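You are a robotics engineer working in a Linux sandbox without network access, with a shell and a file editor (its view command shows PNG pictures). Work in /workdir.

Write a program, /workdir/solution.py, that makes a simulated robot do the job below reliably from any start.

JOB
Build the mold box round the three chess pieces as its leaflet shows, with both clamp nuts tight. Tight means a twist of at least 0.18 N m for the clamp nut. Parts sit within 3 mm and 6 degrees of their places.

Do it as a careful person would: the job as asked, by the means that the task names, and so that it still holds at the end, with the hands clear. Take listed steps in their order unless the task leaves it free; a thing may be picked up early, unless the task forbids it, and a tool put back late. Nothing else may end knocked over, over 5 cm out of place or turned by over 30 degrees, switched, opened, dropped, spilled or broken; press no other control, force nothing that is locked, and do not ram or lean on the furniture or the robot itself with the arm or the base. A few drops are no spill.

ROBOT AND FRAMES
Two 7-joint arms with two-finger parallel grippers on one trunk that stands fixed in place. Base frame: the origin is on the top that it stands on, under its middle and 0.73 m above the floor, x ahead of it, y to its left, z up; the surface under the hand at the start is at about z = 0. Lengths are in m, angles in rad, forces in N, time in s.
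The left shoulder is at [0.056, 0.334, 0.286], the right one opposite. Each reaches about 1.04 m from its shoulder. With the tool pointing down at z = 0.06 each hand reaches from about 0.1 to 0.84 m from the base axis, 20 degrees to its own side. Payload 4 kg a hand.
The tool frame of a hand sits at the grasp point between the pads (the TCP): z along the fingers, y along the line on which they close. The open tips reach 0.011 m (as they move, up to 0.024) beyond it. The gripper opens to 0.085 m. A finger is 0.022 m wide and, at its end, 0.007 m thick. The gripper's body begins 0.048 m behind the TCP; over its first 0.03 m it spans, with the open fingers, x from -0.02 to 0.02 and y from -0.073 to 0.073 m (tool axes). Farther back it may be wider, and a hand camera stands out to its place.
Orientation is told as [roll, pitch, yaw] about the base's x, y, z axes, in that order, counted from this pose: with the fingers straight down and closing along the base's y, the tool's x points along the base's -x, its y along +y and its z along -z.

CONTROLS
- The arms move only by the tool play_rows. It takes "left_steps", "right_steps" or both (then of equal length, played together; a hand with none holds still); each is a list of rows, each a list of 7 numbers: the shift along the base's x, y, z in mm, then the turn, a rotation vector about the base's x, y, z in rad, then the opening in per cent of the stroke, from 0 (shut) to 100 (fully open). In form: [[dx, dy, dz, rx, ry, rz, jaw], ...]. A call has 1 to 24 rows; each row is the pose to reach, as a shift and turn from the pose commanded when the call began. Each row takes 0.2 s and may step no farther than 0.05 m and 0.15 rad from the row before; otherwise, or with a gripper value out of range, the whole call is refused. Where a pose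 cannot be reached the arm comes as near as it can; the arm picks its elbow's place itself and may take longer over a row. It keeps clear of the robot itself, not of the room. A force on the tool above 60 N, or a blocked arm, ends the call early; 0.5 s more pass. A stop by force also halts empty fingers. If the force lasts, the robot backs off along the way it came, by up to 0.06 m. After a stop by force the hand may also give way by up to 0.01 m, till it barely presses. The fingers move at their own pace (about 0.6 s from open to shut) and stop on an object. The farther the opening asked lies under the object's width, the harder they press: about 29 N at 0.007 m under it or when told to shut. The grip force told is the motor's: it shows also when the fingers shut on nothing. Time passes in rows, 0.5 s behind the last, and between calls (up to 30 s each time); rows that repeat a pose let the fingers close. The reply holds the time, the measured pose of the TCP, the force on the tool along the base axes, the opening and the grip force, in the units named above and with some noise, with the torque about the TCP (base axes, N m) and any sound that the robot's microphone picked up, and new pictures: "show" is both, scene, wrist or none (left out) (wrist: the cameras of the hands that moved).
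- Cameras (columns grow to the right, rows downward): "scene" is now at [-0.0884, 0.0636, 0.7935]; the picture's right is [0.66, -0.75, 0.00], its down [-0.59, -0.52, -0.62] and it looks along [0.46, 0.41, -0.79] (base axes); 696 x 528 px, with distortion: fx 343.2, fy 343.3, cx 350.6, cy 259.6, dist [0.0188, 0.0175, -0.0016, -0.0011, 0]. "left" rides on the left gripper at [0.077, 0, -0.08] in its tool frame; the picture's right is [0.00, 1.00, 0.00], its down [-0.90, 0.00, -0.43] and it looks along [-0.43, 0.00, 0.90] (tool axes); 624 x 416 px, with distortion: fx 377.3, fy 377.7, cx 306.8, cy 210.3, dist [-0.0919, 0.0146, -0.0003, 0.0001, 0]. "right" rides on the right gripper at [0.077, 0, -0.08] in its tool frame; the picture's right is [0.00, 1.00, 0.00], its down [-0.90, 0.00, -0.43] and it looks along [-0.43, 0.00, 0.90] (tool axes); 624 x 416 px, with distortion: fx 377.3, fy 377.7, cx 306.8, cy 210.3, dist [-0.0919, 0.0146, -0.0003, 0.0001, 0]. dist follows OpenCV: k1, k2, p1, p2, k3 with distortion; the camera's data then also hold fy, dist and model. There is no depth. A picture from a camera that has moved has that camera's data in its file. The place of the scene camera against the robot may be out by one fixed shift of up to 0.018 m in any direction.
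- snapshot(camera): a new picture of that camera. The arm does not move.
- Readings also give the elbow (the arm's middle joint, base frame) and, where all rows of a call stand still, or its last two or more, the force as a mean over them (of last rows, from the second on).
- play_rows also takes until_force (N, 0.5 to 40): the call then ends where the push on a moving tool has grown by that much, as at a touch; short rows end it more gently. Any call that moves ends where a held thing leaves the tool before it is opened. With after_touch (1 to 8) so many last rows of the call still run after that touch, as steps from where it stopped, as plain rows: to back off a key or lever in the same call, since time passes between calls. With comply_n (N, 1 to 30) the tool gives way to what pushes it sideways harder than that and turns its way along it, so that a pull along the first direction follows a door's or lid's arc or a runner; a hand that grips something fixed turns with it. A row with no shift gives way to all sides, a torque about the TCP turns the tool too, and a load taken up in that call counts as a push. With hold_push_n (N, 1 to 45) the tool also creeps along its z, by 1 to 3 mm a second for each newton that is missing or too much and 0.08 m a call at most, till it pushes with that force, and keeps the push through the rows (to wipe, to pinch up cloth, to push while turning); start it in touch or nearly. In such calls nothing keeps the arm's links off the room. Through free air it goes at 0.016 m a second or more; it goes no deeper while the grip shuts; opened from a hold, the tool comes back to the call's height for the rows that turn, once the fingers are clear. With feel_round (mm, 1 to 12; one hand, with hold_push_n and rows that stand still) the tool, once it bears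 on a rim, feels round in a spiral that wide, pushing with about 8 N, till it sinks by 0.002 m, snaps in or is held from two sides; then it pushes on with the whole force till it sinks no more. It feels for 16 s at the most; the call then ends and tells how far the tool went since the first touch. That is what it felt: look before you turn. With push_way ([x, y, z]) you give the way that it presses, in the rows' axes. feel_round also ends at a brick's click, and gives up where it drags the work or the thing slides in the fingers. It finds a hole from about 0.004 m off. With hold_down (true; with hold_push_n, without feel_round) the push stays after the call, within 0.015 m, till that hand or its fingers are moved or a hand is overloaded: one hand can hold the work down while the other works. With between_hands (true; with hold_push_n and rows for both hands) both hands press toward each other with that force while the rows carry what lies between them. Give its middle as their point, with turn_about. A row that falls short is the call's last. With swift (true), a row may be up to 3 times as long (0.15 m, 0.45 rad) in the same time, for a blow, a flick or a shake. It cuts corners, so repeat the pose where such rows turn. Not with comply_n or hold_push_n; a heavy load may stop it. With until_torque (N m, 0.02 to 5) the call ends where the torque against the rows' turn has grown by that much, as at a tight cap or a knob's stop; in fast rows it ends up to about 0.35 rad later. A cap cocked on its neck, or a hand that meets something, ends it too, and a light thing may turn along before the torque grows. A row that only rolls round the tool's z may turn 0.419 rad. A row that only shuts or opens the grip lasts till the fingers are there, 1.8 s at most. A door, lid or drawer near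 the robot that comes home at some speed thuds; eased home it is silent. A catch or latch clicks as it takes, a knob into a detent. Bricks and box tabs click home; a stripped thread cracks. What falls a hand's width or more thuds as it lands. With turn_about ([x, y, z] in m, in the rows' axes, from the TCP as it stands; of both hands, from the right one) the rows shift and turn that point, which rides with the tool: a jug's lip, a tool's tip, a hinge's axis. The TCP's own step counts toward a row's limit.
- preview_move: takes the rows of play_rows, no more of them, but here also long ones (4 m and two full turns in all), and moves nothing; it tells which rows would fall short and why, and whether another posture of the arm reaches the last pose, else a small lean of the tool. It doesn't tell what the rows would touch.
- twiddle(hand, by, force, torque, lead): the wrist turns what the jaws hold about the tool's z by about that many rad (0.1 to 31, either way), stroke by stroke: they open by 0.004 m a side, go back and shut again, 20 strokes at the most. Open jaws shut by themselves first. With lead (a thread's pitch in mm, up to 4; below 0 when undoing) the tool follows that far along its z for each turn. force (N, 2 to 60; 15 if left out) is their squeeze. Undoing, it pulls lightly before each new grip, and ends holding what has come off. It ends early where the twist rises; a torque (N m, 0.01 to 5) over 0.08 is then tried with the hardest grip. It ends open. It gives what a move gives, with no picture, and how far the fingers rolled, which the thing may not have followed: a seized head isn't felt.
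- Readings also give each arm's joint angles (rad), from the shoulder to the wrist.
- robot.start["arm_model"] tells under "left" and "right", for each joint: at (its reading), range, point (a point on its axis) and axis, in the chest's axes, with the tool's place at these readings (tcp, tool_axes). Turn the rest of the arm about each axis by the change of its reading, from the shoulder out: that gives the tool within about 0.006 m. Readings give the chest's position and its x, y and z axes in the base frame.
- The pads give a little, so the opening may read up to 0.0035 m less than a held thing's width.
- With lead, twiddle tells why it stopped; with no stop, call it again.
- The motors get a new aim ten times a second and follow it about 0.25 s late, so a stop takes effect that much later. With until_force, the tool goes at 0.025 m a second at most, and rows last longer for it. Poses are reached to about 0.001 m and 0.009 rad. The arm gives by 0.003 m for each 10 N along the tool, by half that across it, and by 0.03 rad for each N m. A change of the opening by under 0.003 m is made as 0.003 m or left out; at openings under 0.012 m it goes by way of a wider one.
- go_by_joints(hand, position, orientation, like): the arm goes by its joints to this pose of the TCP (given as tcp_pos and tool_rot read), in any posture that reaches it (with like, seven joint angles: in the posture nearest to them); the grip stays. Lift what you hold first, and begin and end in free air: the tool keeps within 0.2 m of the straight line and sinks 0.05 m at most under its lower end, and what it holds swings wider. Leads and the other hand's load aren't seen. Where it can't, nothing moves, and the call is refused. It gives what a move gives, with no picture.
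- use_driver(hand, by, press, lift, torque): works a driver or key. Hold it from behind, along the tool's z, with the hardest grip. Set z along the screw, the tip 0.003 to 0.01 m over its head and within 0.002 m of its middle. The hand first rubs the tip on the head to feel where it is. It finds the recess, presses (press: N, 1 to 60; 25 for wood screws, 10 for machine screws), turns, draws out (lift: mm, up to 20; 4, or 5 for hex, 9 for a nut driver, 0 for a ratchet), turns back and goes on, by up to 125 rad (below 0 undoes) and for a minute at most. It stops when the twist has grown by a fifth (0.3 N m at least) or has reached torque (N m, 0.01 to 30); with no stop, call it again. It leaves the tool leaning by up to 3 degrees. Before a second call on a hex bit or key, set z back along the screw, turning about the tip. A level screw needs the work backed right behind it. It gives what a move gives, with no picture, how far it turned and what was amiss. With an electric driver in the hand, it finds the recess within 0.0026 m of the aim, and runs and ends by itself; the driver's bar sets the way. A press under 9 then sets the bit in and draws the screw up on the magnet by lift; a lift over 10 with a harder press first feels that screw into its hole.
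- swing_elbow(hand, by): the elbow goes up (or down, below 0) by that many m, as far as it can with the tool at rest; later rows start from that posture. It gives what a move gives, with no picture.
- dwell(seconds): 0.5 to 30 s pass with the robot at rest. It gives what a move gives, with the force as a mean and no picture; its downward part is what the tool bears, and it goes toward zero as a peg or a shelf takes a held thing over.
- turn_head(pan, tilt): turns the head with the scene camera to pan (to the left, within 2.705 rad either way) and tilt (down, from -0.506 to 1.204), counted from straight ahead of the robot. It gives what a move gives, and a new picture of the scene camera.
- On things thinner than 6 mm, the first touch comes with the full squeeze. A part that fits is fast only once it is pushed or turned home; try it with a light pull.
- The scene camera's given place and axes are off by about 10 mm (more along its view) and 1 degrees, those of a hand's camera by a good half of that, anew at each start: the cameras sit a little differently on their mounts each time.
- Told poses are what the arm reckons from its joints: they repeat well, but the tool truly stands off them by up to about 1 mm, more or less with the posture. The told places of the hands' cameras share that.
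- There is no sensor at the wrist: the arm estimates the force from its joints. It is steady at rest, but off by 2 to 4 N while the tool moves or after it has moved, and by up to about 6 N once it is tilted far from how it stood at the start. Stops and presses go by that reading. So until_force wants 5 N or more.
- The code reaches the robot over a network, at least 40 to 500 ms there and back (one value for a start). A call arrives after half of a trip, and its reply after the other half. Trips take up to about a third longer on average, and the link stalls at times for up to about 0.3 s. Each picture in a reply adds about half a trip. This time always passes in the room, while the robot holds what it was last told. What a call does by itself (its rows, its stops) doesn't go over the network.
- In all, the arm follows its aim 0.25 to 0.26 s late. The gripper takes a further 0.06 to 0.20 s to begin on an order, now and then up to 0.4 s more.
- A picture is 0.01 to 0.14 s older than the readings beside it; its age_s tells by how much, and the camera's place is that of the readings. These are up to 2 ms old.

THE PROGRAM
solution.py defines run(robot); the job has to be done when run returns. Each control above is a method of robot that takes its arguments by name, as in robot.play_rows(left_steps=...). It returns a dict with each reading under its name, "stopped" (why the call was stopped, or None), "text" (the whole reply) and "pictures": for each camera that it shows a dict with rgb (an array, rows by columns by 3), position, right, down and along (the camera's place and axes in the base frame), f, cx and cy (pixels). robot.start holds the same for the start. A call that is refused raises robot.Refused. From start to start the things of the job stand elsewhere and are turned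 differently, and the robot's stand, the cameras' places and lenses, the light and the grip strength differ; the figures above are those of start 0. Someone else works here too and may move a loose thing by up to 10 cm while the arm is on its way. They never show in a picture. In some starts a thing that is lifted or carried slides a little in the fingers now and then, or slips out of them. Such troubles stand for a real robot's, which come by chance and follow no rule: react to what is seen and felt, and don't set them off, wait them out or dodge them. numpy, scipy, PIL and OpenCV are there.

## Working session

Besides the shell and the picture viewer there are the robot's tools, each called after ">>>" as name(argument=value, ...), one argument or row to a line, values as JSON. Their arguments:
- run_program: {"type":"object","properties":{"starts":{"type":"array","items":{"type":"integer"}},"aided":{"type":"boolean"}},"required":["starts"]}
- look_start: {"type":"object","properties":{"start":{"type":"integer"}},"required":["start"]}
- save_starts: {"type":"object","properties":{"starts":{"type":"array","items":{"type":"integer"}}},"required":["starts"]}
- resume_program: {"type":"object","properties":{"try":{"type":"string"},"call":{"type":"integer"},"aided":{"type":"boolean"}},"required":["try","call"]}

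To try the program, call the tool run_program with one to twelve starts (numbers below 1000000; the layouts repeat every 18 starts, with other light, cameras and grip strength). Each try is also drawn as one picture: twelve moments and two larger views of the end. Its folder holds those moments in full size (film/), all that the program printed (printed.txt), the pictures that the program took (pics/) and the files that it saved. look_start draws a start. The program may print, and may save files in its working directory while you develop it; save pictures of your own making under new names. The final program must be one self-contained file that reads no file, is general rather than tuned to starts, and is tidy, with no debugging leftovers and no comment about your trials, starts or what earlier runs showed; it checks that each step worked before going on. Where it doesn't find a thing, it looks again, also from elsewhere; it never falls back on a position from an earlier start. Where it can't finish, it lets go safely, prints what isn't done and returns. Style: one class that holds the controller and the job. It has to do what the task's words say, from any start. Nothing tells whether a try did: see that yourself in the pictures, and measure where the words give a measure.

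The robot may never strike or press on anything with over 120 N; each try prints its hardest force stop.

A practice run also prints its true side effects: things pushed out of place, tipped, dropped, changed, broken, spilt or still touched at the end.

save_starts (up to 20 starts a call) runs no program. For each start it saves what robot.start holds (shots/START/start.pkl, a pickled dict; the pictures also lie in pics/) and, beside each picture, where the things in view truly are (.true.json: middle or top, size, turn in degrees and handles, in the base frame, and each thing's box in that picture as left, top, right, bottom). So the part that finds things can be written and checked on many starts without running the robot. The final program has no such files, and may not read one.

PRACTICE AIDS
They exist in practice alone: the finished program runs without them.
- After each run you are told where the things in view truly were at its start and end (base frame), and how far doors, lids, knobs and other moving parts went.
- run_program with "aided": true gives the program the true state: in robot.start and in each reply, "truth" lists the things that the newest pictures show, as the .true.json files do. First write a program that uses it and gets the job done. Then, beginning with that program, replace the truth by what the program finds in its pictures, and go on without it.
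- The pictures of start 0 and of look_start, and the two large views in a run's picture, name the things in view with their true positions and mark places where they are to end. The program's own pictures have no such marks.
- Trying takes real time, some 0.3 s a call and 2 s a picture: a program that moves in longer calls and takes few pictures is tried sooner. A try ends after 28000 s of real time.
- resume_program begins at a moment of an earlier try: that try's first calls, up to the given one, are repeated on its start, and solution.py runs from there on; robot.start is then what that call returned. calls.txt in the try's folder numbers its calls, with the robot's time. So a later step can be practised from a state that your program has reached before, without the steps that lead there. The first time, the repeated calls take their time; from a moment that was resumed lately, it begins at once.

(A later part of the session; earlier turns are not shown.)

```bash
cd /workdir && ls && ls runs | tail -30 && wc -l src/*.py
```

```text
dev
pics
runs
shots
solution.py
src
src_v1
src_v2
src_v2b
src_v3
src_v4
start0
v
026_start41
026_start43
026_start44
026_start49
026_start51
027_start41
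029_start72
029_start73
029_start75
029_start76
029_start78
029_start80
029_start81
029_start82
029_start83
029_start84
029_start85
029_start87
030_start103
030_start104
030_start105
030_start106
030_start90
030_start91
030_start93
030_start94
030_start95
030_start96
030_start97
030_start98
    17 src/00_head.py
   147 src/10_geometry.py
   240 src/20_models.py
   211 src/30_arm.py
   498 src/40_vision.py
  1061 src/50_class.py
  2174 total
```

```bash
cd /workdir && cat src/00_head.py src/10_geometry.py src/20_models.py
```

```text
"""Builds the mold box round the three chess pieces.

The order is the leaflet's: chess pieces, corner posts, walls, top frame, clamp nuts.
Parts are found by their colour and measured by fitting their outlines in the pictures
of the hand cameras, which are first calibrated on the mold base. Each part is looked at
before it is taken, again in the hand over its seat, and once more after it is let go.
"""
from functools import cache
from itertools import product
from types import SimpleNamespace

import cv2
import numpy as np
from scipy.optimize import least_squares
from scipy.spatial import Delaunay, KDTree
from scipy.spatial.transform import Rotation


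# ----------------------------------------------------------------------------
# Poses (4 x 4 matrices) and meshes
# ----------------------------------------------------------------------------

UP = np.array([0.0, 0.0, 1.0])
TOOL_DOWN = np.diag([-1.0, 1.0, -1.0])


def pose_of(position=(0, 0, 0), rotation=None):
    pose = np.eye(4)
    pose[:3, 3] = position
    if rotation is not None:
        pose[:3, :3] = rotation
    return pose


def turn(vector):
    return cv2.Rodrigues(np.asarray(vector, float))[0]


def turn_vector(rotation):
    return Rotation.from_matrix(rotation).as_rotvec()


def flat_pose(x, y, z=0.0, yaw=0.0):
    return pose_of((x, y, z), turn((0, 0, yaw)))


def nudge(six):
    """The pose of a shift (three numbers) and a turn (three more)."""
    return pose_of(six[:3], turn(six[3:]))


def shifted(pose, shift):
    return pose_of(pose[:3, 3] + shift, pose[:3, :3])


def inverse(pose):
    return pose_of(-pose[:3, :3].T @ pose[:3, 3], pose[:3, :3].T)


def carry(pose, points):
    return np.asarray(points) @ pose[:3, :3].T + pose[:3, 3]


def turned_over(pose, point, axis, angle=np.pi):
    """A pose turned about an axis through a point, both in its own frame."""
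    rotation = turn(angle * np.asarray(axis) / np.linalg.norm(axis))
    return pose @ pose_of(point - rotation @ point, rotation)


def levelled(pose, z=None):
    return flat_pose(*pose[:2, 3], pose[2, 3] if z is None else z, yaw_of(pose))


def yaw_of(pose):
    return np.arctan2(pose[1, 0], pose[0, 0])


def tilt_of(pose):
    return np.arccos(np.clip(pose[2, 2], -1, 1))


def apart(a, b):
    """Level distance between two poses."""
    return np.hypot(*(a[:2, 3] - b[:2, 3]))


def distance_to_line(points, a, b):
    """The least distance from some points to the straight line between a and b."""
    along = np.clip((points - a) @ (b - a) / ((b - a) @ (b - a)), 0, 1)[:, None]
    return np.linalg.norm(points - a - along * (b - a), axis=1).min()


def rectangle(half_x, half_y, x=0.0, y=0.0):
    return np.array([[-1, -1], [1, -1], [1, 1], [-1, 1]]) * [half_x, half_y] + [x, y]


def circle(radius, x=0.0, y=0.0, sides=32):
    angle = np.arange(sides) * 2 * np.pi / sides
    radius = radius * (1 + np.pi ** 2 / (3 * sides ** 2))
    return radius * np.c_[np.cos(angle), np.sin(angle)] + [x, y]


def solid(shell, *holes, colour):
    """A closed mesh in m from rings (z, anticlockwise polygon) in mm, listed bottom up."""
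    points, faces, ends = [], [], ([], [])
    for k, rings in enumerate((shell,) + holes):
        n, first = len(rings[0][1]), len(points)
        for z, polygon in rings:
            points += [(x, y, z) for x, y in polygon]
        for low in range(first, len(points) - n, n):
            for i in range(n):
                a, b = low + i, low + (i + 1) % n
                pair = [(a, b, b + n), (a, b + n, a + n)]
                faces += [face[::-1] for face in pair] if k else pair
        ends[0].append(np.arange(first, first + n))
        ends[1].append(np.arange(len(points) - n, len(points)))
    points = np.array(points, float)
    for loops, order in zip(ends, (-1, 1)):
        index = np.concatenate(loops)
        for face in index[Delaunay(points[index, :2]).simplices]:
            middle = tuple(points[face, :2].mean(0))
            inside = sum(cv2.pointPolygonTest(points[loop, :2].astype("f4"), middle, False) > 0
                         for loop in loops)
            if inside == 1:
                faces.append(tuple(face[::order]))
    return mesh_of(points / 1000, np.array(faces), np.full(len(faces), colour))


def block(half_x, half_y, low, high, x=0.0, y=0.0, *, colour):
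    polygon = rectangle(half_x, half_y, x, y)
    return solid([(low, polygon), (high, polygon)], colour=colour)


def turned(profile, x=0.0, y=0.0, sides=32):
    """The rings of a lathe profile of (z, radius)."""
    return [(z, circle(radius, x, y, sides)) for z, radius in profile]


def mesh_of(points, faces, colours):
    owner = {(face[i], face[(i + 1) % 3]): k for k, face in enumerate(faces) for i in range(3)}
    edges = [(a, b, k, owner[b, a]) for (a, b), k in owner.items() if a < b and (b, a) in owner]
    return SimpleNamespace(points=points, faces=faces, colours=colours, edges=np.array(edges))


def joined(*meshes):
    firsts = np.cumsum([(0, 0)] + [(len(mesh.points), len(mesh.faces)) for mesh in meshes], axis=0)
    return SimpleNamespace(points=np.vstack([mesh.points for mesh in meshes]),
                           faces=np.vstack([mesh.faces + first[0] for mesh, first in zip(meshes, firsts)]),
                           edges=np.vstack([mesh.edges + first.repeat(2) for mesh, first in zip(meshes, firsts)]),
                           colours=np.concatenate([mesh.colours for mesh in meshes]))


def moved(mesh, pose):
    return SimpleNamespace(**{**vars(mesh), "points": carry(pose, mesh.points)})


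def surface_points(mesh, spacing=0.003):
    points = []
    for a, b, c in mesh.points[mesh.faces]:
        steps = int(np.linalg.norm([b - a, c - a, c - b], axis=1).max() / spacing) + 1
        u, v = np.array(np.triu_indices(steps + 1))[:, :, None] / steps
        points.append(a + u * (b - a) + (1 - v) * (c - a))
    points = np.vstack(points)
    return points[np.unique(np.round(points / spacing), axis=0, return_index=True)[1]]


# ----------------------------------------------------------------------------
# The kit. Shapes are given in mm, with the origin in the middle of the underside.
# ----------------------------------------------------------------------------

BLUE, WHITE, PURPLE, GREEN, IVORY, YELLOW, ORANGE, WOOD, SHINY, STEEL, BLACK, PAPER = range(12)

SOCKET_FLOOR, POCKET_FLOOR, BASE_TOP, WALL_TOP, FRAME_TOP, THREAD_TOP, STUD_TOP = 8, 11, 16, 78, 86, 92, 97
SOCKET_X, SOCKET_Y, STUD_X = 68, 36, 102
POCKETS = {"rook": (-39, 18.4), "bishop": (2, 15.9), "pawn": (39, 13.4)}
CORNERS = ((-1, -1), (1, -1), (1, 1), (-1, 1))
RACK_SLOTS = (("short wall", -60), ("long wall", -20), ("short wall", 20), ("long wall", 60))
RACK_FLOOR, RACK_TOP = 4, 16
KIT_RADIUS = 0.55       # m from the base within which the kit's parts are looked for
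WALL_RELEASE = 20       # low enough that the wall does not jolt a post out of its socket as it drops


def base_mesh():
    holes, floors = [], []
    for a, b in CORNERS:
        at = (a * SOCKET_X, b * SOCKET_Y)
        holes.append([(z, rectangle(half, half, *at))
                      for z, half in ((0, 10.25), (BASE_TOP - 2, 10.25), (BASE_TOP, 11.1))])
        floors.append(block(10.25, 10.25, 1, SOCKET_FLOOR, *at, colour=WHITE))
    for x, radius in POCKETS.values():
        holes.append(turned([(0, radius), (BASE_TOP - 2, radius), (BASE_TOP, radius + 0.85)], x))
        floors.append(solid(turned([(1, radius), (POCKET_FLOOR, radius)], x), colour=WHITE))
    studs = [solid(turned([(BASE_TOP, 3.3), (STUD_TOP, 3.3)], x, sides=8), colour=STEEL)
             for x in (-STUD_X, STUD_X)]
    slab = solid([(z, rectangle(118, 54)) for z in (0, BASE_TOP)], *holes, colour=BLUE)
    return joined(slab, *floors, *studs)


def post_mesh():
    """A post with its grooves toward +x and +y."""
    def section(h, g):
        return np.array([(-h, -h), (h, -h), (h, -g), (5, -g), (5, g), (h, g),
                         (h, h), (g, h), (g, 5), (-g, 5), (-g, h), (-h, h)], float)
    return solid([(0, section(8.7, 4.2)), (2.5, section(10, 3)), (66.5, section(10, 3)),
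                  (69, section(8.7, 4.2))], colour=PURPLE)


def wall_mesh(half):
    rings = ((0, half - 3, 1.7), (3, half, 2.5), (59, half, 2.5), (62, half - 3, 1.7))
    return solid([(z, rectangle(x, y)) for z, x, y in rings], colour=ORANGE)


def frame_mesh():
    bevel = ((0, 1.3), (1.5, 0), (6.5, 0), (8, 1.3))
    window = [(z, rectangle(63.8 + more, 31.8 + more)) for z, more in bevel]
    bores = [turned([(z, 3.35 + more) for z, more in bevel], x, sides=12) for x in (-STUD_X, STUD_X)]
    return solid([(z, rectangle(116, 48)) for z in (0, 8)], window, *bores, colour=GREEN)


def leaflet_mesh(foot):
    """A leaflet that leans back from the x axis toward +y, with a foot of this depth."""
    return solid([(0, rectangle(210, foot / 2, 0, foot / 2)), (265, rectangle(210, 1, 0, 134))], colour=PAPER)


def piece_mesh(*profile):
    return solid(turned(profile, sides=20), colour=IVORY)


def pattern_of(face, half, cell, window=(0, 0)):
    """Points in and round a rectangular face, weighed to tell how well a colour fills just that face."""
    grid = np.dstack(np.meshgrid(*(np.arange(step / 2 - h - 3 * cell[0], h + 3 * cell[0], step)
                                   for h, step in zip(half, cell)))).reshape(-1, 2)
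    inside = (np.abs(grid) < half).all(1) & ~(np.abs(grid) < window).all(1)
    points = carry(face, np.c_[grid, np.zeros(len(grid))] / 1000)
    points[:, 2] = np.maximum(points[:, 2].round(4), 0)
    return SimpleNamespace(points=points, cell=cell[0] / 1000,
                           weights=(inside / inside.sum() - ~inside / (~inside).sum()) / 2)


def hold_of(point, width, deep, corner=(), across=(0, 0, 0), poor=0.0, makeshift=False):
    """A place where the pads close on a part, `width` apart, along y as turned by `across`.

    The point lies so `deep` behind the middle of the pads' tips, or so far within a `corner` of the pads.
    A makeshift hold only serves to lift a part out of a cramped spot.
    """
    bites = [(depth, 0) for depth in deep] + [(depth, side * (11 - depth)) for depth in corner for side in (-1, 1)]
    return SimpleNamespace(point=np.array(point) / 1000, width=width / 1000, bites=np.array(bites) / 1000,
                           across=turn(np.radians(across)), poor=poor + abs(point[0]) / 125, makeshift=makeshift)


def kind_of(mesh, holds=(), spins=1, turns=1, flip=None, stances=(), twists=(), room=18, floor=-np.inf,
            pattern=None, hull=None, face=None, spacing=3):
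    """A kind of thing and how it is handled.

    spins: ways round its z that the holds repeat; turns: ways round that it fits its seat;
    flip: a level axis about which it may be turned over; stances: other turns in which it stays put;
    twists: turns about its z that the pads may give it as they shut;
    room: extra opening of the fingers; floor: the least height of their tips;
    hull: the room that it may take; face: the rim that is plain to see from above.
    """
    low, high = mesh.points.min(0), mesh.points.max(0)
    middle = (low + high) / 2
    sides = [np.eye(4)] + ([turned_over(np.eye(4), middle, flip)] if flip else [])

    def ways(count):
        return np.array([side @ flat_pose(0, 0, 0, 2 * np.pi * k / count) for side in sides for k in range(count)])

    return SimpleNamespace(
        mesh=mesh, cloud=surface_points(hull or mesh, spacing / 1000), colour=mesh.colours[0], pattern=pattern,
        face=face or mesh, middle=middle, half=(high - low) / 2, box=(middle[None], (high - low)[None] / 2),
        holds=holds, spins=ways(spins), turns=ways(turns), room=room / 1000, floor=floor / 1000,
        stances=[turn(np.radians(stance)) for stance in ((0, 0, 0), *stances)], twists=np.radians((0, *twists)))


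def piece_kind(mesh, head, waist, foot, **more):
    """A chess piece is held by its head. Each hold is given as a height and a width."""
    holds = [hold_of((0, 0, head[0]), head[1], [11], [5.5])]
    holds += [hold_of((0, 0, z), width, [4], [3.5], makeshift=True) for z, width in (waist, foot)]
    return kind_of(mesh, holds, ROUND, ROUND, stances=[(0, 100, 0)], **more)


def wall_kind(half, edges):
    """A wall is held by its faces; one that lies flat is taken by two of its edges."""
    holds = [hold_of((0, 0, 45), 5, [9]), hold_of((0, 0, 54), 5, [6], poor=0.5)]
    holds += [hold_of(point, width, [], [3, 1.4], across, 1.5) for point, width, across in edges]
    return kind_of(wall_mesh(half), holds, 2, 2, (0, 1, 0), [(0, 90, 0), (90, 0, 0)])


def ring_mesh(z, outer, inner):
    return solid(*(turned([(z - 0.1, radius), (z + 0.1, radius)], sides=24) for radius in (outer, inner)), colour=SHINY)


ROUND = 24
ROOK_STEM = ((0, 18), (7, 18), (8, 17), (12, 10.8), (36, 9.5), (36.2, 13.5))
NUT_BORE = ((0, 4), (1.5, 3), (12.5, 3), (14, 4))
NUT_BODY, NUT_BOSS = (0, 0, 0.009), ring_mesh(0.1, 7, 3.8)
LEAFLET_FACE = pose_of((0, 0.067, 0.1325), turn((np.arctan2(265, 134), 0, 0)))
KINDS = {
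    "base": kind_of(base_mesh(), spacing=4, pattern=pattern_of(flat_pose(0, 0, BASE_TOP / 1000), (118, 54), (6, 6))),
    "rack": kind_of(block(72, 75.5, 0, RACK_TOP, colour=WOOD), spacing=5,
                    pattern=pattern_of(flat_pose(0, 0, RACK_TOP / 1000), (72, 75), (6, 6))),
    "rest": kind_of(block(112, 48, 0, 5, colour=WOOD), spacing=5),
    "leaflet": kind_of(leaflet_mesh(2), hull=leaflet_mesh(193), spacing=12,
                       pattern=pattern_of(LEAFLET_FACE, (210, 148), (12, 24))),
    "rook": piece_kind(piece_mesh(*ROOK_STEM, (44, 13.5), (47, 12)), (41, 27), (24, 21.5), (4, 36), face=joined(
        piece_mesh(*ROOK_STEM, (40, 13.5)), solid(turned([(40, 14), (49, 14)]), colour=BLACK))),
    "bishop": piece_kind(piece_mesh((0, 15.5), (7, 15.5), (8, 14.5), (12, 9.6), (33.2, 4.8), (33.4, 8.9),
                                    (35, 8.9), (35.2, 4.5), (40.6, 8.4), (43.6, 8.4), (55, 1.8)),
                         (37, 18), (24, 18.5), (4, 31)),
    "pawn": piece_kind(piece_mesh((0, 13), (7, 13), (8, 12), (12, 8.4), (27.2, 4.4), (27.4, 8.9), (29, 8.9),
                                  (29.2, 4), (31.8, 6.6), (34.7, 7.8), (38.1, 7.8), (41, 6.6), (43.2, 4.2),
                                  (44.4, 1.4)), (31, 18), (24, 18), (4, 26)),
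    "post": kind_of(post_mesh(), [hold_of((0, 0, 57), 20, [12], [5.5]), hold_of((0, 0, 40), 20, [], [5.5]),
                                  hold_of((0, 0, 34.5), 69, [4], [3.5], (90, 0, 0), makeshift=True)]
                    + [hold_of((0, 0, z), 20, [0.5], [3], makeshift=True) for z in (36, 49, 62)],
                    4, 1, (1, 1, 0), twists=(-15, 15)),
    "long wall": wall_kind(62.5, [((x, 0, 31), 62, (90, 0, 0)) for x in (0, -25, 25)]),
    "short wall": wall_kind(30.5, [((0, 0, z), 61, (0, 0, 90)) for z in (36, 46)]
                            + [((x, 0, 31), 62, (90, 0, 0)) for x in (0, 15)]),
    "frame": kind_of(frame_mesh(), [hold_of((x, 40, 4), 16, [7], [5.5, 3]) for x in (0, -22, 22, -40, 40)],
                     2, 2, (0, 1, 0), room=16, floor=-5,
                     pattern=pattern_of(flat_pose(0, 0, 0.02), (116, 48), (5, 5), (64, 32))),
    "nut": kind_of(solid(turned([(0, 7), (4, 7), (4.1, 13), (14, 13)], sides=24), turned(NUT_BORE, sides=12),
                         colour=YELLOW), [hold_of(np.multiply(NUT_BODY, 1000), 26, [4.5], [5.5, 3])], ROUND, ROUND,
                   stances=[(0, 90, 0)], room=16, face=ring_mesh(13.9, 12.9, 3.8)),
}
SMALL_PARTS = {PURPLE: ("post",), IVORY: ("rook", "bishop", "pawn", "nut")}
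PARTS = {**SMALL_PARTS, ORANGE: ("short wall", "long wall"), GREEN: ("frame",)}


def thing_of(kind, pose, astray=False):
    """A thing in the room. `seen_from` is the distance of the look that placed it; a part astray has fallen over."""
    return SimpleNamespace(kind=kind, pose=pose, astray=astray, seen_from=np.inf, sure=False, doubts=0)


def all_but(things, some):
    return [thing for thing in things if not any(thing is other for other in some)]


def mesh_on(pose, things):
    """One mesh of several things, in the frame of a pose."""
    return joined(*(moved(KINDS[thing.kind].mesh, inverse(pose) @ thing.pose) for thing in things))


def body_of(thing):
    return KINDS[thing.kind].mesh, thing.pose


def face_of(part):
    return KINDS[part.kind].mesh if part.astray else KINDS[part.kind].face


def middle_of(thing):
    return carry(thing.pose, KINDS[thing.kind].middle)


def height_of(kind, pose):
    """The heights of a kind's lowest and highest points at a pose."""
    heights = carry(pose, kind.mesh.points)[:, 2]
    return heights.min(), heights.max()


def resting(kind, rotation, at):
    """The pose at which a kind, turned so, rests with its middle over a point."""
    pose = pose_of(-rotation @ kind.middle, rotation)
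    return shifted(pose, np.asarray(at) - UP * height_of(kind, pose)[0])


def grounded(kind, pose):
    """The pose put down on the table where it nearly touches that."""
    low = height_of(kind, pose)[0]
    return shifted(pose, -UP * low) if low < 0.002 else pose


def place_of(kind, holder, pose, depth=0.0, stop=0.0, astray=False):
    """A place for a part, at a pose on a holder. It meets its guide `depth` above that and is let go at `stop`."""
    return SimpleNamespace(kind=kind, holder=holder, pose=pose, depth=depth, stop=stop, astray=astray, part=None,
                           threaded=kind == "nut" and stop > 0)


def pose_at(place):
    return place.holder.pose @ place.pose


def leaflet_seats(base):
    """The places on the mold base, in the order of the leaflet's steps."""
    def seat(kind, x, y, z, quarter_turns, mouth, stop=None):
        return place_of(kind, base, flat_pose(x / 1000, y / 1000, z / 1000, quarter_turns * np.pi / 2),
                        (mouth - z) / 1000, ((stop or z) - z) / 1000)

    return ([seat(kind, x, 0, POCKET_FLOOR, 0, BASE_TOP) for kind, (x, _) in POCKETS.items()]
            + [seat("post", a * SOCKET_X, b * SOCKET_Y, SOCKET_FLOOR, k, BASE_TOP) for k, (a, b) in enumerate(CORNERS)]
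            + [seat("short wall", x, 0, BASE_TOP, 1, WALL_TOP - 1, WALL_RELEASE) for x in (-SOCKET_X, SOCKET_X)]
            + [seat("long wall", 0, y, BASE_TOP, 0, WALL_TOP - 1, WALL_RELEASE) for y in (-SOCKET_Y, SOCKET_Y)]
            + [seat("frame", 0, 0, WALL_TOP, 0, STUD_TOP)]
            + [seat("nut", x, 0, FRAME_TOP, 0, STUD_TOP, THREAD_TOP) for x in (-STUD_X, STUD_X)])


def rack_places(rack, name, stance):
    """The slots of the rack that take a wall in this stance."""
    kind = KINDS[name]
    return [place_of(name, rack, resting(kind, stance, (0, y / 1000, RACK_FLOOR / 1000)),
                     (RACK_TOP - RACK_FLOOR) / 1000, astray=stance[2, 2] < 0.9)
            for other, y in RACK_SLOTS if np.abs(stance[0]) @ kind.half < KINDS[other].half[0] + 0.001]
```

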